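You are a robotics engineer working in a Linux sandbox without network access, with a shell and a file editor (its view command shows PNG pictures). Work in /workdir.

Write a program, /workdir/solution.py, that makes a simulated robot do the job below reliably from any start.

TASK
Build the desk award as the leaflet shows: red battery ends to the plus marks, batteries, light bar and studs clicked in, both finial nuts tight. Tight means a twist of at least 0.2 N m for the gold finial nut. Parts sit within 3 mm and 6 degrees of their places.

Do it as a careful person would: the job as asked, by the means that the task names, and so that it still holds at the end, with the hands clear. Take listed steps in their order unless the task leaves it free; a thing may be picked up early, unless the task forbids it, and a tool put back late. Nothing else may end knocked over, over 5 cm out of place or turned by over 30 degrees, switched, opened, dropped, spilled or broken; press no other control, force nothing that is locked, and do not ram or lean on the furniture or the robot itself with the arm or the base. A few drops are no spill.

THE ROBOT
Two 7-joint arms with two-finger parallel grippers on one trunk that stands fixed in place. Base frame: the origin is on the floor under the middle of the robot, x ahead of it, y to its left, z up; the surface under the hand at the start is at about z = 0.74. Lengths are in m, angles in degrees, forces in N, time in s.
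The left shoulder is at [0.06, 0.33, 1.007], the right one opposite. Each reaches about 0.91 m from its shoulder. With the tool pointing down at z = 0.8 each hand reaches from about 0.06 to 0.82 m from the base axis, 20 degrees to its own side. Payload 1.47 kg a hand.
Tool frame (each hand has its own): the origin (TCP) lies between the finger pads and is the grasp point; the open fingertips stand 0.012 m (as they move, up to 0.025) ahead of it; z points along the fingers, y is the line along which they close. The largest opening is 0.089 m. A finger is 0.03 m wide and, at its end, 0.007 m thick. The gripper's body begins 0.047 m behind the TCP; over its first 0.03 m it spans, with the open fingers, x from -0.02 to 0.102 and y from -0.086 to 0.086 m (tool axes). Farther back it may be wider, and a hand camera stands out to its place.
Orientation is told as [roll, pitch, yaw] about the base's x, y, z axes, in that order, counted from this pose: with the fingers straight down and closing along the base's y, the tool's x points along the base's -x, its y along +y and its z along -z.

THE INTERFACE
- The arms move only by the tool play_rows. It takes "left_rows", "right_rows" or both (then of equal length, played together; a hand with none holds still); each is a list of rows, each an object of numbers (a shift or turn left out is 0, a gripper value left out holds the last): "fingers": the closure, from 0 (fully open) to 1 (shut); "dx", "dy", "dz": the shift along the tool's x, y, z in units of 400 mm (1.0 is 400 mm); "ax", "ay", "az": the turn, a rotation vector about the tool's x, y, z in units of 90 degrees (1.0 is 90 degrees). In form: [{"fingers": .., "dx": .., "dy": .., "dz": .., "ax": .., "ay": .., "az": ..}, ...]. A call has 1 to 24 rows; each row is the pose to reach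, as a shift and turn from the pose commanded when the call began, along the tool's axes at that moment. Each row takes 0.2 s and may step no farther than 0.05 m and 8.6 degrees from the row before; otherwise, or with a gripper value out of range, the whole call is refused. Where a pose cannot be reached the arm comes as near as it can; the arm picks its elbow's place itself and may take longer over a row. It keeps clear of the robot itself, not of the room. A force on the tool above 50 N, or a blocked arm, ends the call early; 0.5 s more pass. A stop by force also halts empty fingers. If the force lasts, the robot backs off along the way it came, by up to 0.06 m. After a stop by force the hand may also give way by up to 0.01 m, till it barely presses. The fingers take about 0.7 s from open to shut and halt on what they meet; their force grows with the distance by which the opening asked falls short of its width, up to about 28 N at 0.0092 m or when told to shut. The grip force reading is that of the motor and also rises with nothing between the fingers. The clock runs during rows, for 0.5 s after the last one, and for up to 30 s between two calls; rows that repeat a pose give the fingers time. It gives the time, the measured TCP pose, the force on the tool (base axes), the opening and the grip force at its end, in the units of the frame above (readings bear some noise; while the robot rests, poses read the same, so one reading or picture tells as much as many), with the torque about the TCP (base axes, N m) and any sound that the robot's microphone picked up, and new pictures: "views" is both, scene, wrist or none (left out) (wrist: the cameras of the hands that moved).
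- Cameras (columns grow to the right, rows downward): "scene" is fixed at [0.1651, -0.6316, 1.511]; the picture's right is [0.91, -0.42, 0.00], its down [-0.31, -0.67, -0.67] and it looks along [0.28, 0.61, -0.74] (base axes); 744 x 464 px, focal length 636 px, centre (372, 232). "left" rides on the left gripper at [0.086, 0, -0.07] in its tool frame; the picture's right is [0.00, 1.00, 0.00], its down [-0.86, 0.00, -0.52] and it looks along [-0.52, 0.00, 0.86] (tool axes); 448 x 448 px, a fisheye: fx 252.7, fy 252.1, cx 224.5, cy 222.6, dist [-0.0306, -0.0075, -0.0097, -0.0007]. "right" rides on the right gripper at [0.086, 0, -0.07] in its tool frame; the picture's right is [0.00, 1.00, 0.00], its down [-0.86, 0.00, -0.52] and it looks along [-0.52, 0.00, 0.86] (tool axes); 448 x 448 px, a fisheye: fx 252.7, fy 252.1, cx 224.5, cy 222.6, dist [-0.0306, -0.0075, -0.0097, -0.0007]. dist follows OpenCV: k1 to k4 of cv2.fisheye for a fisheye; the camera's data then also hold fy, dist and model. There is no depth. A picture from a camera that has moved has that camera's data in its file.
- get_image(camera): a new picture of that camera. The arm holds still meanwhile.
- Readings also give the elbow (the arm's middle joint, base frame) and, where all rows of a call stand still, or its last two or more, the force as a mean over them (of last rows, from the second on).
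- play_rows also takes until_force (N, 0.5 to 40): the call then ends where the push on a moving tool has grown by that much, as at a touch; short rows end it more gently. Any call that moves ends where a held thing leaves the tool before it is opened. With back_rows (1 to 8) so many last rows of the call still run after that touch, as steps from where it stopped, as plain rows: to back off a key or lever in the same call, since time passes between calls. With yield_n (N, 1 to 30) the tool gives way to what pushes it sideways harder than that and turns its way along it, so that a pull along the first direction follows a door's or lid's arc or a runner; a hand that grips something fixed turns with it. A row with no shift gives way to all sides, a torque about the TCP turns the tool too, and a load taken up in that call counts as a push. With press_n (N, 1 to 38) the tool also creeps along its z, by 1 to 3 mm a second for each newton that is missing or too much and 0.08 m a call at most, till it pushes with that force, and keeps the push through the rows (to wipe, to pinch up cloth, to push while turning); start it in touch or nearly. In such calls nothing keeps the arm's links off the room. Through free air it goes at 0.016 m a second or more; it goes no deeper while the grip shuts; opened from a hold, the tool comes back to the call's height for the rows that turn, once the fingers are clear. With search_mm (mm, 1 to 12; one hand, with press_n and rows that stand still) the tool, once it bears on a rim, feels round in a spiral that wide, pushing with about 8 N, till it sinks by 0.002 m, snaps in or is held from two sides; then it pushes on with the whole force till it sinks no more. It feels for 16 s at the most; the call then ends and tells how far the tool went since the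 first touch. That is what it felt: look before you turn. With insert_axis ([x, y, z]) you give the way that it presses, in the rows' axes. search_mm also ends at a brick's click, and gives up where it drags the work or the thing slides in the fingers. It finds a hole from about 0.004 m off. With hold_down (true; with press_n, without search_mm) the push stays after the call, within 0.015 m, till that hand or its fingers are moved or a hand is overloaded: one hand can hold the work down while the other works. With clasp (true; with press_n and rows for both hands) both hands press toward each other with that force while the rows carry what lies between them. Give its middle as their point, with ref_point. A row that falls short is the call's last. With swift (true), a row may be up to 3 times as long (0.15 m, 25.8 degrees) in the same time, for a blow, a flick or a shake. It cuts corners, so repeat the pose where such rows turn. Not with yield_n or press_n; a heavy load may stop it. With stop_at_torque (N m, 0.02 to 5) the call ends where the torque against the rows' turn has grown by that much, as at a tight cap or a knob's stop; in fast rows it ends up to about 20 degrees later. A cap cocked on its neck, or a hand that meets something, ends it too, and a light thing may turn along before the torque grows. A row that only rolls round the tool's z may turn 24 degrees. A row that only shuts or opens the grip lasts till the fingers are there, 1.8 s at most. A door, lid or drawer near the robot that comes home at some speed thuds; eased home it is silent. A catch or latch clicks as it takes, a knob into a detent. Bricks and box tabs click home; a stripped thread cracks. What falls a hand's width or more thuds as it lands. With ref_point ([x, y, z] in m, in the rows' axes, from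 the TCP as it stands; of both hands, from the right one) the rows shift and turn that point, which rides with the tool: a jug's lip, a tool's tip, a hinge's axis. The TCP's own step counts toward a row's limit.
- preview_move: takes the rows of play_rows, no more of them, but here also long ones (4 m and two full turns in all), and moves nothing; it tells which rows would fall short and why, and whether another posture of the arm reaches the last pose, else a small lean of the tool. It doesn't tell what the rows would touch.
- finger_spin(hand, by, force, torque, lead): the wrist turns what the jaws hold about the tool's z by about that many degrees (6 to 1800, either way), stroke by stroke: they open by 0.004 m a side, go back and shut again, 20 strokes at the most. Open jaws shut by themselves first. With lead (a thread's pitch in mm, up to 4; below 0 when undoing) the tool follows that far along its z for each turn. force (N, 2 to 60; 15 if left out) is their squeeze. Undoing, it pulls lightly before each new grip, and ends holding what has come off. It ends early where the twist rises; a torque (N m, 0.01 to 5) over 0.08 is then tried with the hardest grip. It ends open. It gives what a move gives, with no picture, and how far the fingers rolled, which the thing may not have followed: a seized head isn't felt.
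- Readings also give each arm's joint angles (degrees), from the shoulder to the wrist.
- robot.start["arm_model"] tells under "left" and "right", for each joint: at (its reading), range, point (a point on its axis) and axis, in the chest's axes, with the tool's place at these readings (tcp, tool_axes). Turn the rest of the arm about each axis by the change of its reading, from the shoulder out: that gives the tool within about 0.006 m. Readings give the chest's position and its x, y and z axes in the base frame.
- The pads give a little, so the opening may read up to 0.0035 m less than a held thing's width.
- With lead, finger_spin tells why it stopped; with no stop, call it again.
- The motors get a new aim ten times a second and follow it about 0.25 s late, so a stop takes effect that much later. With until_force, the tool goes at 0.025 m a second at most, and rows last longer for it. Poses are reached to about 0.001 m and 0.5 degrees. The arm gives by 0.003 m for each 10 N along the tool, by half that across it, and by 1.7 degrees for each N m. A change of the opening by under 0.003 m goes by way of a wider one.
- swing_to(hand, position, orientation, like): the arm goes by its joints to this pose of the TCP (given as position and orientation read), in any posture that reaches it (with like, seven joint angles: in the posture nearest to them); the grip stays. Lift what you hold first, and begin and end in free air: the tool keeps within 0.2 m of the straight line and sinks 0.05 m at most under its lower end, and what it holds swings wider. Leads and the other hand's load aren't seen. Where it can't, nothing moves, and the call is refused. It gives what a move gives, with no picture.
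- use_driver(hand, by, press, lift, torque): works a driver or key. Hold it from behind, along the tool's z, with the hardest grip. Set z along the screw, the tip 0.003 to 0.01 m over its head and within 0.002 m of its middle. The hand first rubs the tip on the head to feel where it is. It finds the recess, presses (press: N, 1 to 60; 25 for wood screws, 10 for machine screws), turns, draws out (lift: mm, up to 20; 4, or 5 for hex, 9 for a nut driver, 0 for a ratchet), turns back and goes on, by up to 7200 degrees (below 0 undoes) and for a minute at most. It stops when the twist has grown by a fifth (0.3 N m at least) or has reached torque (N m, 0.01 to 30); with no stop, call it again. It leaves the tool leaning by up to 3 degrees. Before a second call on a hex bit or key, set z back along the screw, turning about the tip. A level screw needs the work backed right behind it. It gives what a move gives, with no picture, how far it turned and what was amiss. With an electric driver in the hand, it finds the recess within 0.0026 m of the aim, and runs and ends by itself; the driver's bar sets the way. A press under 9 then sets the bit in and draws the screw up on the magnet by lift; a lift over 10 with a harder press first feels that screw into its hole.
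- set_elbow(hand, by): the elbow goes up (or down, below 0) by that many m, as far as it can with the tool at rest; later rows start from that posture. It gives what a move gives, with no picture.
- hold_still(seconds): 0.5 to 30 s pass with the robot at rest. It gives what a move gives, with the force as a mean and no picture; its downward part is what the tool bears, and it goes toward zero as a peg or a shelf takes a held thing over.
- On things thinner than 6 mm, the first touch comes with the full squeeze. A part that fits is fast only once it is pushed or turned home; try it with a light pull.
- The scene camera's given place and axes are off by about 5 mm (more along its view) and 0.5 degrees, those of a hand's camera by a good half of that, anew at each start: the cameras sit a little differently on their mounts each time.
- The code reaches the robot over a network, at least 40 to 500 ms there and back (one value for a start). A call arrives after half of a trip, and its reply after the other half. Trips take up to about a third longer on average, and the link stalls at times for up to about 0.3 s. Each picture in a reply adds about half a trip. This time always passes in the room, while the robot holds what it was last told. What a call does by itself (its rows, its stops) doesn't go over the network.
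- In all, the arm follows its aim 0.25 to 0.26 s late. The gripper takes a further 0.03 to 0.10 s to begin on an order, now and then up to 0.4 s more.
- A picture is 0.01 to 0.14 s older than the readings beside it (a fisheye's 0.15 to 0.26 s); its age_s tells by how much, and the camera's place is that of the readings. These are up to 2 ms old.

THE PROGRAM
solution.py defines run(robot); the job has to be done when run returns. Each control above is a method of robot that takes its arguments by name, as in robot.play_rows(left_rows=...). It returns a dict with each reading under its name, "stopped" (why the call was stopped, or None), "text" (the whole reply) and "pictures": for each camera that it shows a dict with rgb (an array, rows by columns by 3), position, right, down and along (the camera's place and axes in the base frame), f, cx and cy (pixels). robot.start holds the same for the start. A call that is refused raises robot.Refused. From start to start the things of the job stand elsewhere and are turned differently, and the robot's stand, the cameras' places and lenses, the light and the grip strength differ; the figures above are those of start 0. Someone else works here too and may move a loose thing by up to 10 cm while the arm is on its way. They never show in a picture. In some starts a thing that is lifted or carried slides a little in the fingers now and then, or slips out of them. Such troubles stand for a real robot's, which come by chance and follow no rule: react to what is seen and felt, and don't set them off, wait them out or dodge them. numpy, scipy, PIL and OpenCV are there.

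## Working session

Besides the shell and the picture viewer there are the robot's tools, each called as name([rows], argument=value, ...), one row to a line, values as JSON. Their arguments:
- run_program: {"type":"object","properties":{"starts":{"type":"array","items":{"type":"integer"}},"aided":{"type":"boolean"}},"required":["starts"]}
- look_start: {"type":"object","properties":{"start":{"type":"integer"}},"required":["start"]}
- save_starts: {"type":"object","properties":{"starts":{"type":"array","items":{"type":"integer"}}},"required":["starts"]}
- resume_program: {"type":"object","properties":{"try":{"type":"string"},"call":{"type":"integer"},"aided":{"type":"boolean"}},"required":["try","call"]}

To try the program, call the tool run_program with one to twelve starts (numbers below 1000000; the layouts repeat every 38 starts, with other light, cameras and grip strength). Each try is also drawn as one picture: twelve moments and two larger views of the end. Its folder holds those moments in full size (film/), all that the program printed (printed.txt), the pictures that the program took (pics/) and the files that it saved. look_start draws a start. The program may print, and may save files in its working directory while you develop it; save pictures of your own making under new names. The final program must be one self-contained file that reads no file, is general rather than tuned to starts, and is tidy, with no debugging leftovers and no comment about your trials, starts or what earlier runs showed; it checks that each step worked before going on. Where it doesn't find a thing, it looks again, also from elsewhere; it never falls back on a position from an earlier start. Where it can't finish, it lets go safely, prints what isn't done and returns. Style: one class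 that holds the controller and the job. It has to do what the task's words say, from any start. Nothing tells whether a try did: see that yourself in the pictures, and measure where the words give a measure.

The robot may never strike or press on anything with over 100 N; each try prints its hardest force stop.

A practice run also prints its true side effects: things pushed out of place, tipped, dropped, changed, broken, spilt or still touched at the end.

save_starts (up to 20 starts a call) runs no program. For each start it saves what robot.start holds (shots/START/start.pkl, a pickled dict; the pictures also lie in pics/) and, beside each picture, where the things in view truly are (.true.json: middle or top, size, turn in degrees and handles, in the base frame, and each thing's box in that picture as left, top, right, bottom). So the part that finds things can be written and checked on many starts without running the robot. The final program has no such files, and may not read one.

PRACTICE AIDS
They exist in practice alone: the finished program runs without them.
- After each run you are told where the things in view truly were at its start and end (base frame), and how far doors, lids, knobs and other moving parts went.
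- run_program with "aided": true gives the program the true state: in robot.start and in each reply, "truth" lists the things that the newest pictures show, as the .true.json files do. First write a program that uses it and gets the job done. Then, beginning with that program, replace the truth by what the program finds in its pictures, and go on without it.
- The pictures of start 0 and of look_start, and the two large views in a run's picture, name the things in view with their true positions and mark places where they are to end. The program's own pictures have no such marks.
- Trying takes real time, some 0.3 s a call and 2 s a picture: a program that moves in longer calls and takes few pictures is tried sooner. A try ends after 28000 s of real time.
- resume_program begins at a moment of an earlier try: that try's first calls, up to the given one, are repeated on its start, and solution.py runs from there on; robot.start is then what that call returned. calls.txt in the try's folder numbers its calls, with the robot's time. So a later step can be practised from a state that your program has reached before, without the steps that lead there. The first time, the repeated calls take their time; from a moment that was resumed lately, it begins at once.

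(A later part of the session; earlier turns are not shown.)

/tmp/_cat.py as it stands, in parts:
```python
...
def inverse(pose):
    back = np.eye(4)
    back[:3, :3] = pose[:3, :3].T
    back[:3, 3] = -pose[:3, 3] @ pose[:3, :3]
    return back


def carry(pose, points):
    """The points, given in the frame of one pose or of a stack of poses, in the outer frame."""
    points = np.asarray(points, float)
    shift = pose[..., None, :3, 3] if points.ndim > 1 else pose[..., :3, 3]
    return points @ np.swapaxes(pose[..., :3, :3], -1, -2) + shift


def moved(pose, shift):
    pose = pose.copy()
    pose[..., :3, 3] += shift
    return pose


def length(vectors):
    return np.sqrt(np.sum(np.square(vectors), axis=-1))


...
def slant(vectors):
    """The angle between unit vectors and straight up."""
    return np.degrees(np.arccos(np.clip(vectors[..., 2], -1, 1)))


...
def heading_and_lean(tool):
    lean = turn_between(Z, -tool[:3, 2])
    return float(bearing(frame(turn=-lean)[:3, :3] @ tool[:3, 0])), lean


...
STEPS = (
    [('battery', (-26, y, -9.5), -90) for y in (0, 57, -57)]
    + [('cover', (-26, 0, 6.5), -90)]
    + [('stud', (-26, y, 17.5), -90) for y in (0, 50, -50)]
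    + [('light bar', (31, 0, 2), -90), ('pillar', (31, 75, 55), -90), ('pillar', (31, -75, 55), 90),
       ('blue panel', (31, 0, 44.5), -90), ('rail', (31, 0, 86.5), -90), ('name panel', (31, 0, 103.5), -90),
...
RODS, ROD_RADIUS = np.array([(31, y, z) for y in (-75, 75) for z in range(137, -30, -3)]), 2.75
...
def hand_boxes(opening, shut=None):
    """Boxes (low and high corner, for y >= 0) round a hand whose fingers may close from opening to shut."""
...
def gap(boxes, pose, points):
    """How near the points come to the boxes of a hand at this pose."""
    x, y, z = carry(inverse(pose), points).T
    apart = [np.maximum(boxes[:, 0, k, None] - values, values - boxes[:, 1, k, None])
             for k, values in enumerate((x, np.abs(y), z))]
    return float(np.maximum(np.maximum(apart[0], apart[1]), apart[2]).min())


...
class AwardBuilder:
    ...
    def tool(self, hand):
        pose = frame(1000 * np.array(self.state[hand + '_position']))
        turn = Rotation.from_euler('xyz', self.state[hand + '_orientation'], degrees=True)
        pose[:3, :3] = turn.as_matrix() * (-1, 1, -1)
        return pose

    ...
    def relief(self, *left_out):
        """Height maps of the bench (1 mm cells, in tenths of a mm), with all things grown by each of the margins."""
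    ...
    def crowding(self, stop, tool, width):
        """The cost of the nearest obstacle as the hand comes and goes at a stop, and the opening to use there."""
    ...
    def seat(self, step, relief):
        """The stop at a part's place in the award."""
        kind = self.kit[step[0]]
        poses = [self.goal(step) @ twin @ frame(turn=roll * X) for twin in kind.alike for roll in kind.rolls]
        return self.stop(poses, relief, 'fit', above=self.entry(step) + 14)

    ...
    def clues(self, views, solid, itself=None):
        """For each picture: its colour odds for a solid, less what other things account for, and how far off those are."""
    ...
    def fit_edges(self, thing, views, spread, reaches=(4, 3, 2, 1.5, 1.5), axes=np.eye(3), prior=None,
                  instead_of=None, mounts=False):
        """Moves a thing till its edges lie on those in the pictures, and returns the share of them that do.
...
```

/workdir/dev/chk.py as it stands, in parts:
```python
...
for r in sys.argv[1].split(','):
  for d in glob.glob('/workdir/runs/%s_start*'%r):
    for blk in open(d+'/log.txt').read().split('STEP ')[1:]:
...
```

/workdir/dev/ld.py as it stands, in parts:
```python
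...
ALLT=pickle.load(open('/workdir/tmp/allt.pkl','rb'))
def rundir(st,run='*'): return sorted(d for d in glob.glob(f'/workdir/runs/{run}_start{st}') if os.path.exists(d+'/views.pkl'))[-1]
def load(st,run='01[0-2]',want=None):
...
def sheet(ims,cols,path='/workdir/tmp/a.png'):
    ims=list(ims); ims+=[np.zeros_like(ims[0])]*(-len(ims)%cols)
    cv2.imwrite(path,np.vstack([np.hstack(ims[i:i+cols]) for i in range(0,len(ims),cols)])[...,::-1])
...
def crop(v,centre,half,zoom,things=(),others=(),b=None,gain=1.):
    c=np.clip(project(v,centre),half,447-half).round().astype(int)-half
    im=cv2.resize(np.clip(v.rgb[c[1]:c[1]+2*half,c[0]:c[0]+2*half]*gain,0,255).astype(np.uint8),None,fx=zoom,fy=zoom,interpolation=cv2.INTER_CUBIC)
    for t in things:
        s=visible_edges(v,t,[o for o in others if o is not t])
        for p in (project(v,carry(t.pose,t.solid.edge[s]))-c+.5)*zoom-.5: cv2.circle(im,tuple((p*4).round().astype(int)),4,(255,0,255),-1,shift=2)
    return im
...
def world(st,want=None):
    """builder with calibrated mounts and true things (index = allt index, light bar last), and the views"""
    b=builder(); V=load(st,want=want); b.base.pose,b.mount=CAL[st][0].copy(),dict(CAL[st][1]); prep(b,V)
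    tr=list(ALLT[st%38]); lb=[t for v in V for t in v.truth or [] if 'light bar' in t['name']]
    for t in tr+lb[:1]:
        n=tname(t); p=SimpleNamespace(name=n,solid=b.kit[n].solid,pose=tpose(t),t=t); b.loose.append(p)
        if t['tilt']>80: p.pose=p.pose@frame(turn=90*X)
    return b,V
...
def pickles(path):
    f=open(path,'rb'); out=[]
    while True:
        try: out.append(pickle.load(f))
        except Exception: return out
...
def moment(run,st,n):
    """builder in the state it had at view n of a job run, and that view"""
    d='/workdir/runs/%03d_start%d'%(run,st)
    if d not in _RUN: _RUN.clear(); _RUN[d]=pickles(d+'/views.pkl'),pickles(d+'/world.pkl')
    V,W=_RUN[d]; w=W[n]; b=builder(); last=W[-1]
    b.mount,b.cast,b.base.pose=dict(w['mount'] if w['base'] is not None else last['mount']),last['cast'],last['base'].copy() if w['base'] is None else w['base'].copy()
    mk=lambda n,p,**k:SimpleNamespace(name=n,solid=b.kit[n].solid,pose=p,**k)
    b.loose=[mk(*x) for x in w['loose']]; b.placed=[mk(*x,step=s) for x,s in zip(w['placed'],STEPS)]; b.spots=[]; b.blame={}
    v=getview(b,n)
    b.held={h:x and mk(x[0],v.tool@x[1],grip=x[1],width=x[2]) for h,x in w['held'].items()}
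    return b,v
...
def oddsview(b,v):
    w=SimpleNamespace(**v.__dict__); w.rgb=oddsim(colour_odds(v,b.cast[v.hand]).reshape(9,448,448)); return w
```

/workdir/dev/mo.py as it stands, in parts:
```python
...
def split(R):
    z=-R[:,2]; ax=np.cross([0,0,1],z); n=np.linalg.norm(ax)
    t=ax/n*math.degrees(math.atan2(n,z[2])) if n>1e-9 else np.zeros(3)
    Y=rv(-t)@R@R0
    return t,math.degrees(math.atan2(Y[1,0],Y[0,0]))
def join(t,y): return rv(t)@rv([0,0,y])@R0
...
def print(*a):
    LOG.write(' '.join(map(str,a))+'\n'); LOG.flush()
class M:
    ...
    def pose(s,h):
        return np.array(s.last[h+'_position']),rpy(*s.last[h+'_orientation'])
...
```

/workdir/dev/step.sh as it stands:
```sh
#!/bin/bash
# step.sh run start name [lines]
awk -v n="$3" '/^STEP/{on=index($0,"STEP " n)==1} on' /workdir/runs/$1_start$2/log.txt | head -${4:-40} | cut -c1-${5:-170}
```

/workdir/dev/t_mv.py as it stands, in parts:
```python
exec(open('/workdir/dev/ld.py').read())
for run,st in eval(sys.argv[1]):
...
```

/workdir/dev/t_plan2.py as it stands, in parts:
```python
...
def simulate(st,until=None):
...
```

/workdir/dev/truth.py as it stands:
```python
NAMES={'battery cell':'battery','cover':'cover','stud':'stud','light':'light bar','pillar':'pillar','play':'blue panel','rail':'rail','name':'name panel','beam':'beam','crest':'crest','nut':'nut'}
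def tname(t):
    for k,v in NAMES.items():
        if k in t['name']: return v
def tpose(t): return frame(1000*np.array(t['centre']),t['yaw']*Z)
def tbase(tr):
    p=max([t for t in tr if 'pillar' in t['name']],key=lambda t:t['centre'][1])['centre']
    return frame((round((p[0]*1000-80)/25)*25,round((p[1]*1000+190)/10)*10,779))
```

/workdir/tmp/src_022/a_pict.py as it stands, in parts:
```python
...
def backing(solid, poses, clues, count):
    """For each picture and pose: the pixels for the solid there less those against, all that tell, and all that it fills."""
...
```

View /workdir/tmp/a.png

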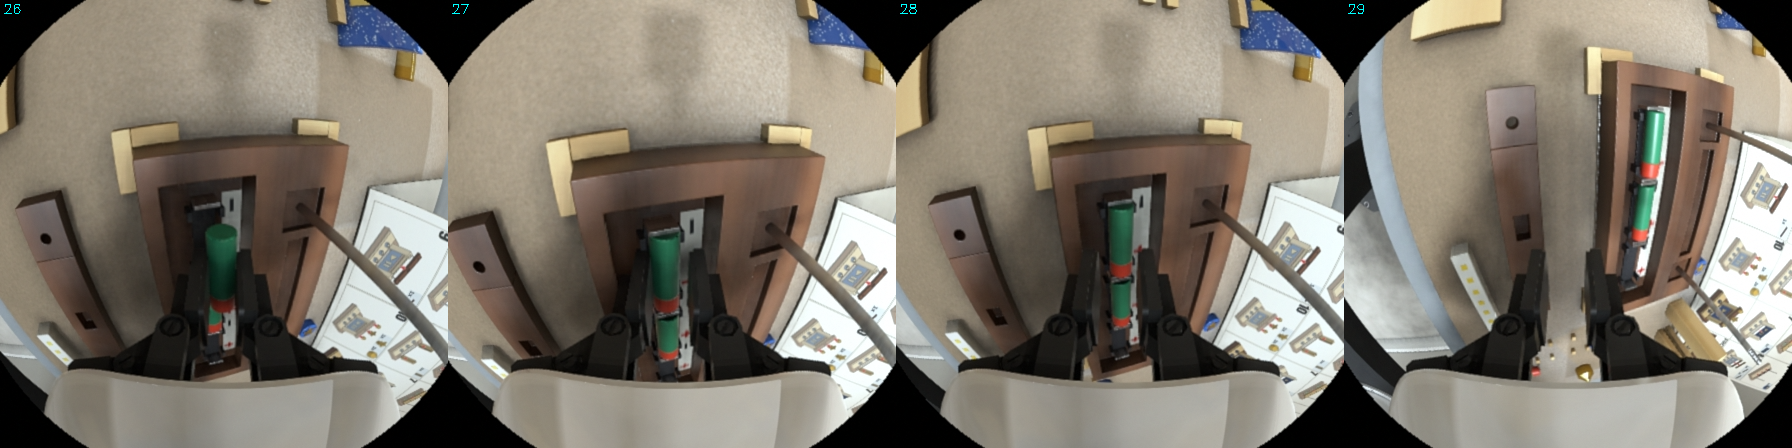

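```bash
cd /workdir && cat > dev/t_bo.py <<'E'
exec(open('/workdir/dev/ld.py').read())
rows=[]
for d in sorted(sum((glob.glob('/workdir/runs/%s_start*'%r) for r in sys.argv[1].split(',')),[])):
    V=pickles(d+'/views.pkl')[:170]; W=pickles(d+'/world.pkl')
    for a,b,w in zip(V,V[1:],W):
        if a['tag']=='in' and b['tag']=='in' and b['call']==a['call']+1:
            s=(inverse(a['tool'])@b['tool'])[:3,3]
            if s[2]<-25 and length(s[:2])<15: rows.append((len(w['placed']),d[-3:],a['number'],round(float(slant(-a['tool'][:3,2]))),round(a['opening']),((b['tool']-a['tool'])[:3,3]+40*a['tool'][:3,2]).round(1)))
for k in range(17):
    r=[x for x in rows if x[0]==k]
    r.sort(key=lambda x:-length(x[5]))
    print(STEPS[k][0],len(r),'median %.1f'%np.median([length(x[5]) for x in r]),' '.join('%s:v%d l%d o%d %s'%(*x[1:5],x[5].round().astype(int).tolist()) for x in r[:(7 if k<3 else 2)]).replace(', ',','))
E
timeout 550 python dev/t_bo.py 022,023; dev/step.sh 023 254 "battery 57" 20 170
```

```text
battery 24 median 6.0 215:v20 l0 o22 [1,-1,-8] 203:v20 l2 o22 [0,-1,-8] 190:v20 l1 o22 [0,-1,-8] 257:v20 l1 o22 [0,-1,-7] 237:v20 l0 o22 [1,0,-7] 260:v20 l4 o22 [0,1,-7] 214:v20 l2 o22 [0,0,-7]
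battery 24 median 7.6 232:v27 l18 o18 [-3,0,-10] 237:v27 l18 o18 [-4,0,-9] 214:v27 l12 o22 [-3,0,-8] 215:v27 l12 o18 [-2,1,-9] 260:v27 l18 o18 [-2,-1,-9] 198:v27 l10 o22 [0,-1,-9] 210:v27 l13 o18 [-3,1,-8]
battery 23 median 6.7 232:v34 l18 o18 [-4,0,-8] 246:v44 l19 o18 [-4,0,-8] 229:v40 l18 o18 [-3,0,-7] 257:v34 l18 o18 [-2,0,-7] 215:v34 l12 o18 [0,-1,-8] 249:v34 l18 o18 [-2,-1,-7] 260:v48 l18 o18 [-2,0,-7]
cover 23 median 1.0 246:v53 l0 o65 [0,2,-5] 214:v48 l0 o65 [0,0,-2]
stud 23 median 5.1 207:v54 l1 o34 [0,-1,-6] 203:v48 l0 o33 [-1,1,-6]
stud 23 median 5.7 257:v55 l1 o33 [-1,0,-8] 208:v111 l14 o34 [-2,0,-7]
stud 22 median 5.1 260:v76 l1 o33 [0,1,-7] 190:v76 l17 o34 [-1,0,-6]
light bar 22 median 1.0 203:v72 l6 o20 [1,-2,-1] 260:v83 l6 o20 [0,2,0]
pillar 22 median 0.9 198:v78 l1 o35 [-2,0,-10] 232:v81 l14 o35 [1,-2,-4]
pillar 22 median 0.8 203:v88 l0 o35 [-2,0,-1] 207:v92 l1 o35 [-2,0,-1]
blue panel 22 median 1.1 207:v99 l0 o17 [1,1,-2] 229:v101 l9 o17 [-2,-1,0]
rail 22 median 0.9 203:v102 l0 o25 [0,0,-2] 257:v99 l4 o25 [2,-1,1]
name panel 22 median 1.1 242:v118 l1 o15 [0,-1,-2] 203:v109 l0 o15 [-2,0,-1]
beam 22 median 1.2 206:v119 l1 o40 [4,2,1] 190:v129 l2 o40 [4,0,0]
crest 22 median 0.8 246:v132 l1 o19 [-2,-2,-8] 203:v128 l8 o18 [0,1,-5]
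nut 22 median 0.8 229:v152 l0 o40 [0,-2,0] 255:v127 l0 o41 [0,1,1]
nut 22 median 0.7 229:v159 l0 o39 [-1,1,-1] 260:v164 l0 o41 [-1,-1,1]
STEP battery 57 t190 c68 v23 cpu39
  re battery d[0.6,0.7,-0.0] y-149 t0 s0.88 f0.85 err[1.6,0.3,0.1] ty-150,0 v25
  plan left fit 3.8 [409.0,-29.0,756.0] > [400.0,187.0,770.0] lean [6.0,18.0] head [-150.0,-90.0] grip [0.0,0.0,21.0] [26, 19]
  held w14.2 [0.1,0.0,-0.7] t204 c74 v26
  gauge [0.2,1.3,-0.3] err[-1.0,0.4,-0.3] ty-90,26 v26
  sink [0.3,-0.2,10.0] F [-0.0,-0.0,0.0] c80
  press 12  [1.9,-1.4,5.8] F [-3.0,2.0,13.0] M [-0.14,-0.02] c81
   >> 82 e tool passed its limit at 50 N (the readings are from after the stop)
  press 10 {'search_mm': 3} [-0.5,1.8,-0.1] F [0.0,-1.0,1.0] M [0.01,0.05] c82
  sink [-0.5,1.8,-0.1] F [-0.0,1.0,1.0] c83
   >> 84 e tool passed its limit at 52 N (the readings are from after the stop)
  press 12  [-0.3,1.7,-0.3] F [1.0,-0.0,-2.0] M [-0.02,0.05] c84
  check [0.9,-1.1,0.6] [0.0,0.0,-1.0] f0.45 s0.71 TRUE[-1.9,1.2,5.5] y-92 t21 v30
   >> 92  snap
  press 14  [403.3,184.6,800.9] F [-2.0,1.0,15.0] M [0.07,0.11] c92
  check [-0.5,0.8,0.3] [-1.0,0.0,-1.0] f0.69 s0.93 TRUE[-1.9,1.2,0.5] y-91 t1 v32
```

```bash
cd /workdir && cat > dev/t_bat.py <<'E'
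exec(open('/workdir/dev/t_plan2.py').read().split("if __name__")[0])
b=simulate(47,1); step=STEPS[1]; G=b.grips['battery']; relief=b.relief(); seat=b.seat(step,relief)
for g in np.flatnonzero(G.fitting):
    for s in seat.poses:
        T=s@G.poses[g]; h,l=heading_and_lean(T)
        if slant(-T[:3,2])<21 and l[1]<1 and l[0]>-1:
            print('cost %.1f'%G.costs[g],G.poses[g][:3,3].round(),round(h),l[:2].round(),b.crowding(seat,T,14),'rod',[round(gap(hand_boxes(o,14),T,carry(b.base.pose,RODS))-2.75,1) for o in (19,23)])
E
python dev/t_bat.py | head -40; grep -h "plan.*fit" <(for r in 020 022 023; do for d in runs/${r}_start*; do awk '/^STEP/{on=($2=="battery"&&$3!=0)} on' $d/log.txt; done; done) | sed 's/.*lean \[[^,]*,\([^]]*\)\].*grip \[\([^,]*\),.*\] \[[0-9]*, \([0-9]*\)\]/\1 \2 \3/' | sed 's/-//' | sort -n | uniq -c
```

```text
cost 0.0 [ 0.  0. 21.] 90 [ 0. -0.] (inf, None) rod [-4.8, -4.8]
cost 0.0 [ 0.  0. 21.] 90 [ 0. -6.] (inf, None) rod [-3.6, -4.7]
cost 0.0 [ 0.  0. 21.] 90 [  0. -12.] (3.7, 19) rod [2.6, 1.6]
cost 0.0 [ 0.  0. 21.] 90 [  0. -18.] (1.5, 19) rod [8.9, 7.3]
cost 0.9 [ 0.  0. 22.] 90 [ 0. -0.] (inf, None) rod [-4.8, -4.8]
cost 0.9 [ 0.  0. 22.] 90 [ 0. -6.] (inf, None) rod [-3.6, -4.7]
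cost 0.9 [ 0.  0. 22.] 90 [  0. -12.] (3.7, 19) rod [3.2, 1.6]
cost 0.9 [ 0.  0. 22.] 90 [  0. -18.] (1.5, 19) rod [8.9, 8.2]
cost 0.0 [ 0.  0. 21.] -90 [ 0. -0.] (inf, None) rod [-4.8, -4.8]
cost 0.0 [ 0.  0. 21.] -90 [ 0. -6.] (inf, None) rod [-3.6, -4.7]
cost 0.0 [ 0.  0. 21.] -90 [  0. -12.] (3.7, 19) rod [2.6, 1.6]
cost 0.0 [ 0.  0. 21.] -90 [  0. -18.] (1.5, 19) rod [8.9, 7.3]
cost 0.9 [ 0.  0. 22.] -90 [ 0. -0.] (inf, None) rod [-4.8, -4.8]
cost 0.9 [ 0.  0. 22.] -90 [ 0. -6.] (inf, None) rod [-3.6, -4.7]
cost 0.9 [ 0.  0. 22.] -90 [  0. -12.] (3.7, 19) rod [3.2, 1.6]
cost 0.9 [ 0.  0. 22.] -90 [  0. -18.] (1.5, 19) rod [8.9, 8.2]
cost 0.2 [ 3.  0. 21.] 90 [8. 0.] (inf, None) rod [0.2, 0.2]
cost 0.2 [ 3.  0. 21.] 90 [ 8. -6.] (3, 23) rod [3.3, 3.3]
cost 0.2 [ 3.  0. 21.] 91 [  8. -12.] (3, 23) rod [3.2, 3.2]
cost 0.2 [ 3.  0. 21.] 91 [  8. -18.] (3.7, 19) rod [9.5, 8.2]
cost 1.1 [ 3.  0. 22.] 90 [8. 0.] (inf, None) rod [0.2, 0.2]
cost 1.1 [ 3.  0. 22.] 90 [ 8. -6.] (3, 23) rod [3.3, 3.3]
cost 1.1 [ 3.  0. 22.] 91 [  8. -12.] (3, 23) rod [3.4, 3.6]
cost 1.1 [ 3.  0. 22.] 91 [  8. -18.] (3, 23) rod [9.8, 9.0]
cost 0.2 [ 3.  0. 21.] -90 [8. 0.] (inf, None) rod [0.2, 0.2]
cost 0.2 [ 3.  0. 21.] -90 [ 8. -6.] (3, 23) rod [3.3, 3.3]
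cost 0.2 [ 3.  0. 21.] -89 [  8. -12.] (3, 23) rod [3.2, 3.2]
cost 0.2 [ 3.  0. 21.] -89 [  8. -18.] (3.7, 19) rod [9.5, 8.2]
cost 1.1 [ 3.  0. 22.] -90 [8. 0.] (inf, None) rod [0.2, 0.2]
cost 1.1 [ 3.  0. 22.] -90 [ 8. -6.] (3, 23) rod [3.3, 3.3]
cost 1.1 [ 3.  0. 22.] -89 [  8. -12.] (3, 23) rod [3.4, 3.6]
cost 1.1 [ 3.  0. 22.] -89 [  8. -18.] (3, 23) rod [9.8, 9.0]
      1 0.0 0.0 23
     33 10.0 3.0 23
     17 12.0 0.0 19
      3 12.0 0.0 23
      5 14.0 3.0 19
     23 18.0 0.0 19
```

```bash
cd /workdir && dev/step.sh 023 230 "nut -75" 90 150 | grep -v "fingers rolled"; dev/step.sh 023 229 "crest" 22 170
```

```text
STEP nut -75 t1034 c415 v130 cpu66
  re nut d[-0.2,0.3,0.0] y-175 t0 s0.91 f0.84 err[-0.0,1.2,0.1] ty-26,0 v132
  plan right fit 4.9 [459.0,-302.0,763.0] > [556.0,-144.0,922.0] lean [0.0,0.0] head [-86.0,30.0] grip [0.0,0.0,17.0] [44, 36]
  held w27.0 [-0.2,0.0,-0.2] t1053 c424 v133
   >> 425 stopped in row 7 (right hand): the held thing left the tool
  SETBACK stopped in row 7 (right hand): the held thing left the tool; the commanded pose is now the measured one t1055 c425 v133
  over [490.0,-264.0,851.0] ['nut'] t1060 c428 v133
  found nut [440.0,-335.0,767.0] y-177 t25 s0.92 f0.55
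  re nut d[-0.6,1.9,1.9] y-146 t47 s0.92 f0.77 err[-2.2,10.0,8.7] ty-46,134 v138
  plan right fit 6.0 [440.0,-333.0,769.0] > [556.0,-144.0,922.0] lean [47.0,0.0] head [-69.0,-0.0] grip [0.0,0.0,17.0] [44, 36]
  held w25.6 [-0.0,0.0,-0.1] t1100 c444 v139
  gauge [-0.7,1.4,-2.2] err[1.3,0.1,-13.5] ty24,178 v139
  sink [0.6,0.2,21.1] F [0.0,-0.0,1.0] c448
   >> 449 row 7 (right hand): it sank and bears again, or is held from two sides
  press 10 {'search_mm': 3} [4.4,11.7,11.7] F [1.0,1.0,1.0] M [0.02,0.05] c449
  sink [4.5,11.6,11.7] F [0.0,0.0,-1.0] c450
  gauge [0.0,0.0,-0.1] err[0.4,0.0,-11.7] ty24,179 v140
  press 10 {'search_mm': 4} [4.6,13.7,11.6] F [-2.0,-2.0,10.0] M [-0.12,0.1] c452
  sink [4.9,14.5,11.2] F [-0.0,-1.0,1.0] c453
  press 10 {'search_mm': 5} [7.4,20.8,11.4] F [-3.0,1.0,8.0] M [0.06,0.05] c454
  sink [7.4,19.5,11.5] F [1.0,0.0,1.0] c455
  gauge [0.3,-1.0,-2.5] err[0.4,-0.2,-10.9] ty23,177 v141
  sink [1.1,0.0,21.7] F [0.0,-0.0,0.0] c459
   >> 460 row 7 (right hand): it sank and bears again, or is held from two sides
  press 10 {'search_mm': 3} [4.7,10.7,12.5] F [-0.0,0.0,2.0] M [0.0,0.02] c460
  sink [4.9,10.7,12.5] F [-0.0,-0.0,1.0] c461
  gauge [0.1,0.1,-0.0] err[1.3,0.1,-12.7] ty23,178 v142
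  press 10 {'search_mm': 4} [3.9,12.5,12.2] F [1.0,1.0,7.0] M [0.05,0.02] c463
  sink [3.1,11.3,12.2] F [0.0,0.0,-0.0] c464
  press 10 {'search_mm': 5} [-0.1,21.0,12.1] F [-2.0,-2.0,7.0] M [-0.06,0.1] c465
  sink [1.2,21.4,12.3] F [-1.0,0.0,2.0] c466
  SETBACK the nut does not go in t1202 c467 v143
  gauge [-0.4,-0.3,-0.1] err[1.1,0.2,-12.3] ty-37,134 v143
  sink [-0.3,1.1,1.2] F [0.0,1.0,1.0] c472
  re nut d[-0.0,-1.4,6.5] y179 t24 s0.85 f0.41 err[-1.5,6.7,9.0] ty-38,133 v146
  re nut d[-0.9,1.5,-1.0] y-176 t29 s0.93 f0.36 err[-2.4,8.2,8.0] ty-38,133 v148
  plan right fit 3.7 [439.0,-332.0,768.0] > [556.0,-144.0,922.0] lean [29.0,0.0] head [82.0,60.0] grip [0.0,0.0,17.0] [44, 36]
  held w27.8 [-0.1,0.0,0.4] t1248 c486 v149
  gauge [-1.0,-0.7,-1.0] err[3.0,-0.8,-11.9] ty-69,163 v149
  sink [0.9,-0.1,17.6] F [-0.0,-1.0,0.0] c490
  press 10 {'search_mm': 3} [0.9,-1.2,15.1] F [-2.0,-4.0,10.0] M [-0.13,0.14] c491
  sink [0.6,-0.4,15.3] F [-1.0,0.0,1.0] c492
  press 10 {'search_mm': 4} [3.4,-1.7,14.9] F [-1.0,-1.0,9.0] M [-0.04,0.04] c493
  sink [2.1,-1.9,14.9] F [0.0,-1.0,1.0] c494
  press 10 {'search_mm': 5} [-2.7,-6.9,10.5] F [-0.0,-7.0,9.0] M [-0.17,-0.02] c495
  sink [-2.6,-6.6,9.9] F [0.0,0.0,-1.0] c496
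  gauge [-1.6,-4.7,-4.2] err[5.1,-0.1,-7.8] ty-54,173 v150
  sink [-0.2,-1.2,21.8] F [-1.0,-0.0,0.0] c500
   >> 501 row 7 (right hand): it sank and bears again, or is held from two sides
  press 10 {'search_mm': 3} [-2.1,-9.2,13.9] F [-1.0,-0.0,1.0] M [-0.03,0.02] c501
  sink [-1.9,-9.3,13.9] F [0.0,0.0,0.0] c502
  gauge [-0.4,0.1,-2.5] err[4.1,0.9,-13.7] ty-52,179 v151
  press 10 {'search_mm': 4} [-3.6,-11.0,13.9] F [-1.0,1.0,7.0] M [0.04,0.0] c504
  sink [-4.1,-11.6,14.2] F [0.0,0.0,-0.0] c505
  press 10 {'search_mm': 5} [0.1,-9.6,14.0] F [-4.0,-3.0,7.0] M [-0.11,0.16] c506
  sink [0.5,-9.6,14.1] F [0.0,-2.0,1.0] c507
  SETBACK the nut does not go in t1358 c508 v152
  gauge [0.1,0.1,-0.1] err[4.0,-0.2,-13.9] ty-27,156 v152
  sink [-0.0,-1.0,5.9] F [0.0,-1.0,-0.0] c513
  re nut d[6.6,2.4,4.6] y-149 t23 s0.89 f0.40 err[0.2,7.5,7.6] ty-14,133 v155
  plan right fit 4.2 [445.0,-330.0,768.0] > [556.0,-144.0,922.0] lean [24.0,0.0] head [-39.0,-30.0] grip [0.0,0.0,17.0] [44, 36]
  SETBACK the fingers have not closed on the nut t1387 c522 v156
  re nut d[6.3,-1.8,-5.0] y-34 t90 s0.89 f0.68 err[-0.6,1.7,0.6] ty-34,90 v158
  re nut d[-0.2,-0.4,-0.1] y-34 t90 s0.80 f0.81 err[-0.8,1.3,0.5] ty-34,90 v160
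  plan right relay 7.6 [451.0,-333.0,762.0] > [390.0,0.0,768.0] lean [30.0,30.0] head [56.0,60.0] grip [-17.0,0.0,4.0] [44, 36]
  held w26.1 [-0.0,0.0,-0.1] t1421 c539 v161
  gauge [-0.3,-0.3,0.1] err[0.2,0.6,0.5] ty-39,30 v161
  sink [0.1,0.5,-0.1] F [0.0,0.0,1.0] c545
  re nut d[5.1,11.0,0.0] y-2 t0 s0.91 f0.85 err[0.2,0.5,0.0] ty-34,0 v164
  re nut d[0.2,-0.0,0.1] y-1 t0 s0.92 f0.82 err[0.4,0.5,0.1] ty-34,0 v166
  plan right fit 3.2 [395.0,11.0,763.0] > [556.0,-144.0,922.0] lean [0.0,0.0] head [48.0,90.0] grip [0.0,0.0,17.0] [44, 36]
  held w27.1 [-0.3,0.0,-0.7] t1453 c557 v167
  gauge [0.0,0.0,0.1] err[1.0,0.5,-0.0] ty10,1 v167
  sink [0.2,0.8,6.3] F [0.0,-1.0,1.0] c563
  press 4 {'turn': 50} [0.6,0.5,6.2] F [1.0,-3.0,5.0] M [-0.02,0.09] c564
  check [-0.3,0.4,0.2] [0.0,-0.0,0.0] f0.83 s0.88 TRUE[-0.2,0.0,0.0] y-6 t0 v171
END 17 t1639 c582 v171 cpu78
STEP crest 0 t915 c491 v125 cpu71
  re crest d[0.1,-0.3,0.0] y-91 t0 s0.94 f0.62 err[0.5,0.5,0.5] ty-90,0 v127
  plan right fit 0.3 [451.0,-399.0,781.0] > [457.0,-69.0,930.0] lean [0.0,0.0] head [-91.0,90.0] grip [0.0,0.0,25.0] [28, 19]
  held w9.9 [0.2,0.0,-0.5] t935 c501 v128
   >> 502 stopped in row 7 (right hand): the held thing left the tool
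  SETBACK stopped in row 7 (right hand): the held thing left the tool; the commanded pose is now the measured one t936 c502 v128
  over [470.0,-347.0,845.0] ['crest'] t941 c505 v128
  found crest [450.0,-401.0,781.0] y-90 t0 s0.90 f0.60
  re crest d[-0.5,1.2,0.0] y-89 t0 s0.90 f0.65 err[-0.1,1.5,0.5] ty-90,0 v133
  plan right fit 1.4 [450.0,-400.0,781.0] > [457.0,-69.0,930.0] lean [0.0,0.0] head [91.0,90.0] grip [0.0,0.0,25.0] [28, 19]
  held w10.2 [0.2,0.0,-0.7] t969 c520 v134
   >> 521 stopped in row 7 (right hand): the held thing left the tool
  SETBACK stopped in row 7 (right hand): the held thing left the tool; the commanded pose is now the measured one t971 c521 v134
  over [479.0,-274.0,933.0] ['crest'] t976 c524 v134
  found crest [470.0,-326.0,770.0] y-101 t71 s0.83 f0.70
  re crest d[-0.1,0.1,0.0] y-102 t70 s0.97 f0.70 err[1.0,1.2,0.6] ty-101,72 v139
  plan right relay 5.0 [470.0,-326.0,770.0] > [306.0,98.0,780.0] lean [26.0,45.0] head [80.0,90.0] grip [-28.0,0.0,24.0] [28, 19]
  held w10.1 [0.2,0.0,-0.3] t1011 c540 v140
  gauge [-0.0,0.0,-0.1] err[0.6,0.9,-0.5] ty-89,2 v140
  sink [-1.5,0.5,1.3] F [0.0,-0.0,1.0] c544
  re crest d[0.2,-0.1,-1.3] y90 t0 s0.84 f0.78 err[0.8,0.4,0.5] ty-89,0 v143
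  plan left fit 0.4 [305.0,98.0,781.0] > [457.0,-69.0,930.0] lean [0.0,0.0] head [-90.0,-90.0] grip [0.0,0.0,25.0] [28, 19]
```

```bash
cd /workdir && dev/step.sh 023 260 "battery -57" 16 150; dev/step.sh 023 260 "rail" 70 110 | awk 'NR<22||NR>46'; dev/step.sh 023 259 "stud 0" 9 150;dev/step.sh 023 259 "stud 50" 9 150; dev/step.sh 023 246 "battery -57" 9 150
```

```text
STEP battery -57 t265 c105 v32 cpu40
  re battery d[0.1,-0.2,-0.0] y174 t0 s0.46 f0.82 err[0.3,-0.9,-0.0] ty175,0 v34
  re battery d[-0.0,-0.3,-0.0] y174 t0 s0.47 f0.78 err[0.3,-1.2,-0.0] ty175,0 v36
  re battery d[0.3,0.4,0.0] y174 t0 s0.47 f0.84 err[0.5,-0.8,-0.0] ty175,0 v38
  re battery d[-0.2,-0.1,-0.0] y174 t0 s0.45 f0.78 err[0.3,-0.9,-0.0] ty175,0 v40
  SETBACK no way is seen to take the battery t293 c113 v40
  re battery d[-0.3,-0.3,0.0] y174 t0 s0.94 f0.87 err[-0.0,-1.2,0.0] ty175,0 v42
  plan left relay 6.5 [595.0,-225.0,756.0] > [404.0,-84.0,756.0] lean [30.0,30.0] head [-5.0,-60.0] grip [1.0,0.0,24.0] [32, 23]
  held w14.0 [-0.5,0.0,-0.4] t325 c126 v43
  gauge [0.6,1.0,-0.8] err[-0.4,0.2,-0.8] ty119,2 v43
  sink [-0.6,-0.3,-0.5] F [-1.0,1.0,0.0] c130
  re battery d[-0.6,0.2,0.5] y119 t0 s0.90 f0.72 err[-0.2,-0.1,0.0] ty120,0 v46
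  plan right fit 2.9 [403.0,-84.0,756.0] > [549.0,-28.0,769.0] lean [0.0,18.0] head [-61.0,90.0] grip [0.0,0.0,21.0] [32, 19]
  held w13.9 [-0.0,0.0,0.0] t366 c147 v47
  gauge [-1.2,-0.4,1.8] err[0.6,0.3,0.4] ty-90,18 v47
  sink [-0.1,-0.2,5.5] F [-0.0,0.0,-1.0] c154
STEP rail 0 t742 c339 v109 cpu74
  re rail d[-1.7,-0.4,0.0] y-89 t0 s0.94 f0.75 err[-2.1,-0.5,0.5] ty-90,0 v111
  plan left fit 1.2 [513.0,279.0,756.0] > [606.0,29.0,865.0] lean [0.0,0.0] head [-90.0,-90.0] grip [0.0,0.0,2
  held w16.3 [0.2,0.0,-0.7] t755 c345 v112
  gauge [-0.0,-0.0,-0.0] err[1.1,-0.2,-8.9] ty-90,2 v112
  sink [0.8,1.2,8.9] F [-0.0,-0.0,0.0] c352
  sink [0.8,1.2,8.9] F [-1.0,-1.0,1.0] c353
  press 6  [1.0,1.0,8.7] F [-2.0,1.0,6.0] M [0.1,0.08] c354
  sink [1.0,1.0,8.9] F [0.0,0.0,2.0] c355
  gauge [-0.0,-0.1,-0.2] err[0.7,0.7,-8.8] ty-90,2 v113
  sink [0.8,-1.3,8.6] F [0.0,-0.0,1.0] c363
  sink [0.9,-1.3,8.6] F [0.0,-0.0,-0.0] c364
  press 6  [1.3,-1.5,8.4] F [-2.0,2.0,5.0] M [0.1,0.09] c365
  sink [1.3,-1.5,8.4] F [1.0,-0.0,0.0] c366
  SETBACK the rail does not go in t788 c367 v114
  gauge [-0.7,2.9,4.9] err[0.2,-0.5,-8.7] ty-90,0 v114
  sink [-0.3,1.2,10.5] F [0.0,0.0,0.0] c372
  re rail d[0.6,0.4,-10.4] y90 t0 s0.94 f0.78 err[0.2,-0.9,0.6] ty-90,0 v117
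  re rail d[-0.1,0.2,-0.0] y90 t0 s0.94 f0.82 err[0.1,-0.7,0.6] ty-90,0 v119
  plan left fit 2.1 [513.0,281.0,756.0] > [606.0,29.0,865.0] lean [0.0,0.0] head [90.0,-90.0] grip [0.0,0.0,21
  held w15.9 [-0.3,0.0,-0.8] t825 c385 v120
STEP stud 0 t356 c133 v44 cpu44
  re stud d[-0.1,0.4,0.0] y-10 t0 s0.71 f0.90 err[-0.2,1.5,0.6] ty134,0 v46
  plan right fit 1.9 [534.0,-368.0,746.0] > [399.0,31.0,796.0] lean [0.0,0.0] head [-10.0,-18.0] grip [0.0,0.0,23.0] [42, 33]
  reach short [0.7,-0.2,4.2] F [-2.0,-1.0,1.0] c138
  SETBACK the fingers meet something on their way to the stud t374 c138 v46
  re stud d[0.1,0.2,-0.1] y-161 t0 s0.83 f0.94 err[-0.2,1.1,0.6] ty-18,0 v48
  plan right fit 2.0 [318.0,-217.0,755.0] > [399.0,31.0,796.0] lean [0.0,0.0] head [99.0,27.0] grip [0.0,0.0,23.0] [42, 33]
  held w23.7 [0.5,0.0,0.1] t400 c149 v49
  gauge [-0.4,-0.8,0.7] err[0.6,0.1,-0.5] ty-90,0 v49
STEP stud 50 t424 c162 v53 cpu48
  re stud d[0.0,-0.1,0.0] y-10 t0 s0.70 f0.86 err[-0.2,1.4,0.6] ty134,0 v55
  plan right fit 2.0 [534.0,-369.0,746.0] > [399.0,81.0,796.0] lean [0.0,0.0] head [-10.0,54.0] grip [0.0,0.0,23.0] [42, 33]
  reach short [-1.0,0.5,4.4] F [-1.0,-0.0,1.0] c168
  SETBACK the fingers meet something on their way to the stud t439 c168 v55
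  re stud d[0.3,0.1,0.0] y-10 t0 s0.83 f0.97 err[0.1,1.5,0.6] ty134,0 v57
  plan right fit 2.5 [534.0,-369.0,746.0] > [399.0,81.0,796.0] lean [0.0,0.0] head [89.0,9.0] grip [0.0,0.0,23.0] [42, 33]
  held w23.8 [-0.1,0.0,0.1] t461 c177 v58
  gauge [-0.7,-1.0,0.9] err[1.2,0.1,0.2] ty55,0 v58
STEP battery -57 t260 c95 v32 cpu41
  re battery d[0.1,0.1,0.0] y-3 t0 s0.90 f0.78 err[0.3,0.7,0.0] ty-4,0 v34
  plan right fit 6.4 [496.0,-378.0,756.0] > [399.0,-77.0,769.0] lean [8.0,14.0] head [-4.0,-89.0] grip [3.0,0.0,21.0] [32, 19]
  reach short [0.9,-0.6,12.9] F [1.0,-1.0,1.0] c102
  SETBACK the fingers meet something on their way to the battery t278 c102 v34
  re battery d[18.4,28.7,-0.0] y-69 t0 s0.92 f0.68 err[0.7,0.4,0.0] ty-69,8 v36
  re battery d[-0.7,0.3,-0.0] y-69 t0 s0.92 f0.88 err[-0.0,0.7,0.0] ty-69,8 v38
  plan right relay 1.3 [514.0,-349.0,756.0] > [250.0,28.0,756.0] lean [6.0,0.0] head [-69.0,60.0] grip [14.0,0.0,21.0] [26, 23]
  held w14.0 [-0.2,0.0,-0.6] t321 c124 v39
```

```bash
cd /workdir && cat > dev/t_g.py <<'E'
exec(open('/workdir/dev/ld.py').read())
ims=[]
for run,st,n,dz in eval(sys.argv[1]):
    b,v=moment(run,st,n); l=b.held[v.hand]; l.pose=v.tool@l.grip
    t=SimpleNamespace(solid=l.solid,pose=v.tool@moved(l.grip,dz*Z)); cl=b.clues([v],l.solid,l)
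    for z in range(-4,15,2):
        p=v.tool@moved(l.grip,z*Z); bk,told,fl=backing(l.solid,p[None],cl,400)[:,0,0]
        q=SimpleNamespace(solid=l.solid,pose=p); f=b.fit_edges(q,[v],(0.4,1,0.4,0.3,0.7,0.5),(3,2,1.5),v.tool[:3,:3])
        print(z,'backed %d told %d filled %d merit %.1f fit %.2f support %.1f'%(bk,told,fl,bk/np.sqrt(fl+50),f,q.support))
    c=l.pose[:3,3]+v.tool[:3,0]*25
    ims+=[crop(v,c,110,2,[l],gain=1.5),crop(v,c,110,2,[t],gain=1.5),crop(oddsview(b,v),c,110,2)]
sheet(ims,3)
E
python dev/t_g.py "[(23,260,112,9)]"; cat src/a_pict.py | sed -n 95,179p
```

```text
-4 backed 5771 told 7587 filled 9571 merit 58.8 fit 0.47 support 1.9
-2 backed 5806 told 7303 filled 9344 merit 59.9 fit 0.39 support -6.5
0 backed 5881 told 7058 filled 9124 merit 61.4 fit 0.41 support -3.8
2 backed 5800 told 6926 filled 8912 merit 61.3 fit 0.43 support -2.1
4 backed 5712 told 6756 filled 8707 merit 61.0 fit 0.42 support -3.3
6 backed 5564 told 6621 filled 8508 merit 60.1 fit 0.40 support -5.8
8 backed 5480 told 6262 filled 8315 merit 59.9 fit 0.51 support 7.0
10 backed 5307 told 6143 filled 8128 merit 58.7 fit 0.55 support 10.5
12 backed 4928 told 5807 filled 7947 merit 55.1 fit 0.47 support 2.3
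14 backed 4541 told 5522 filled 7772 merit 51.4 fit 0.45 support 0.4

def robust_step(rows, miss, weight, scale, stiffness, pull):
    """Least squares that heeds outliers little, drawn by a prior of this stiffness toward the pull."""
    step = np.zeros(rows.shape[1])
    for spread in (3, 2, 1.5, 1, 1):
        trust = weight / (1 + ((miss - rows @ step) / (scale * spread)) ** 2) ** 2 / scale ** 2
        step = np.linalg.solve((rows.T * trust) @ rows + stiffness, (rows.T * trust) @ miss + stiffness @ pull)
    return step


FAR = 9999
FIRM = (0.7, 0.7, 0.5, 0.5, 0.5, 1)

# A pixel has a colour where all of its forms in (log red/green, log blue/green, brightness, 1) are positive.
HUES = {GREEN: [(-17.6, -5.9, -0.9, -3.2), (-2.1, -7.3, 0.5, 1.3)],
        RED: [(13.6, 8.4, 0.2, -2.3)],
        BLUE: [(4.1, 22.1, -0.3, -3.8)],
        GOLD: [(7.0, -8.1, 0.9, 0.3), (-17.8, -12.0, -1.1, -1.4)],
        MAPLE: [(-9.7, -26.5, 0.3, -1.9), (9.0, 12.9, -0.2, 3.4), (6.6, -3.0, 1.1, 0.7)],
        WALNUT: [(33.8, 27.1, -1.1, -1.5), (-12.4, -7.3, -0.5, 3.1), (12.4, -6.3, 1.6, 1.9)],
        WHITE: [(11.0, -8.5, 7.9, -0.5), (-15.9, 6.5, 4.3, -3.0)]}


def tints(smooth):
    red, green, blue = np.log(smooth + 12).transpose(2, 0, 1)
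    return np.stack([red - green, blue - green, (red + green + blue) / 3 - 5], -1)


def mat_tint(views):
    """The commonest tan in the pictures of one camera, which tells that camera's colour cast."""
    pixels = np.vstack([tints(view.smooth[20:260:4, 40:410:4]).reshape(-1, 3) for view in views])
    pixels, tint = pixels[np.abs(pixels[:, 2] - 0.05) < 0.3, :2], np.array([0.11, -0.15])
    for radius in (0.1, 0.08, 0.06, 0.05, 0.05):
        tint = np.median(pixels[length(pixels - tint) < radius], axis=0)
    return tint


def covered(view, thing):
    """The pixels (as flat numbers) on which a thing lies or nearly, and roughly how far off it is there."""
    depth = np.full(view.rgb.shape[:2], FAR, np.uint16)
    rims = [carry(thing.pose, block.rim) for block in thing.solid.blocks]
    for distance, k in sorted(((length(rim - view.pose[:3, 3]).mean(), k) for k, rim in enumerate(rims)), reverse=True):
        pixels = project(view, rims[k]).round().astype(np.int32)
        if in_picture(view, pixels).any():
            cv2.fillConvexPoly(depth, cv2.convexHull(pixels), int(distance))
    depth = cv2.erode(depth, np.ones((5, 5), np.uint8)).ravel()
    return np.flatnonzero(depth < FAR).astype(np.int32), depth[depth < FAR]


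def colour_odds(view, cast):
    """For each colour and pixel, from -100 (it is something else) to 100; 0 in glare and where nothing is seen."""
    tint = tints(view.smooth) - np.float32([*cast, 0])
    odds = np.zeros((STEEL + 1, *tint.shape[:2]), np.int8)
    seen = np.ascontiguousarray(in_picture(view, np.indices(tint.shape[:2]).T))
    seen.ravel()[covered(view, own_hand(view))[0]] = False
    lowest = np.clip(10 * (tint[..., 2] - 0.55), -1, 0)
    for colour, forms in HUES.items():
        values = functools.reduce(np.minimum, [tint @ np.float32(form[:3]) + form[3] for form in forms])
        odds[colour] = 100 * seen * np.clip(values, lowest, 1)
    maybe_shaded_white = (length(tint[..., :2] - (-0.11, 0.11)) < 0.115) & (tint[..., 2] > -0.6)
    odds[WHITE, maybe_shaded_white & (odds[WHITE] < 0)] = 0
    return odds.reshape(len(odds), -1)


def backing(solid, poses, clues, count):
    """For each picture and pose: the pixels for the solid there less those against, all that tell, and all that it fills."""
    some = solid.outer[np.linspace(0, len(solid.outer) - 1, min(count, len(solid.outer))).astype(int)]
    poses, colours = poses.astype(np.float32), solid.colours[some]
    points = carry(poses, solid.skin[some]).astype(np.float32)
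    normals = solid.normals[some].astype(np.float32) @ poses[:, :3, :3].transpose(0, 2, 1)
    telling = (colours != STEEL) & ((colours != WHITE) | (normals[..., 2] > 0.5))
    tally = np.zeros((3, len(clues), len(poses)))
    for k, (view, odds, depth) in enumerate(clues):
        near = np.flatnonzero(length(project(view, poses[:, :3, 3]) - view.centre) < 262)
        toward = view.pose[:3, 3].astype(np.float32) - points[near]
        distance = np.sqrt(np.einsum('pni,pni->pn', toward, toward))
        size = np.einsum('pni,pni->pn', normals[near], toward).clip(0) / (distance * distance * distance)
        size *= telling[near] * np.float32(solid.area * view.focal[0] ** 2 / len(some))
        pixels = (project(view, points[near]) + 0.5).astype(np.int32).clip(0, len(view.rgb) - 1)
        pixels = pixels[..., 1] * len(view.rgb) + pixels[..., 0]
        votes = odds[colours, pixels]
        votes[(votes < 0) & (distance > depth[pixels])] = 0
        votes = votes * size / 100
        tally[:, k, near] = votes.sum(1), np.abs(votes).sum(1), size.sum(1)
    return tally
```

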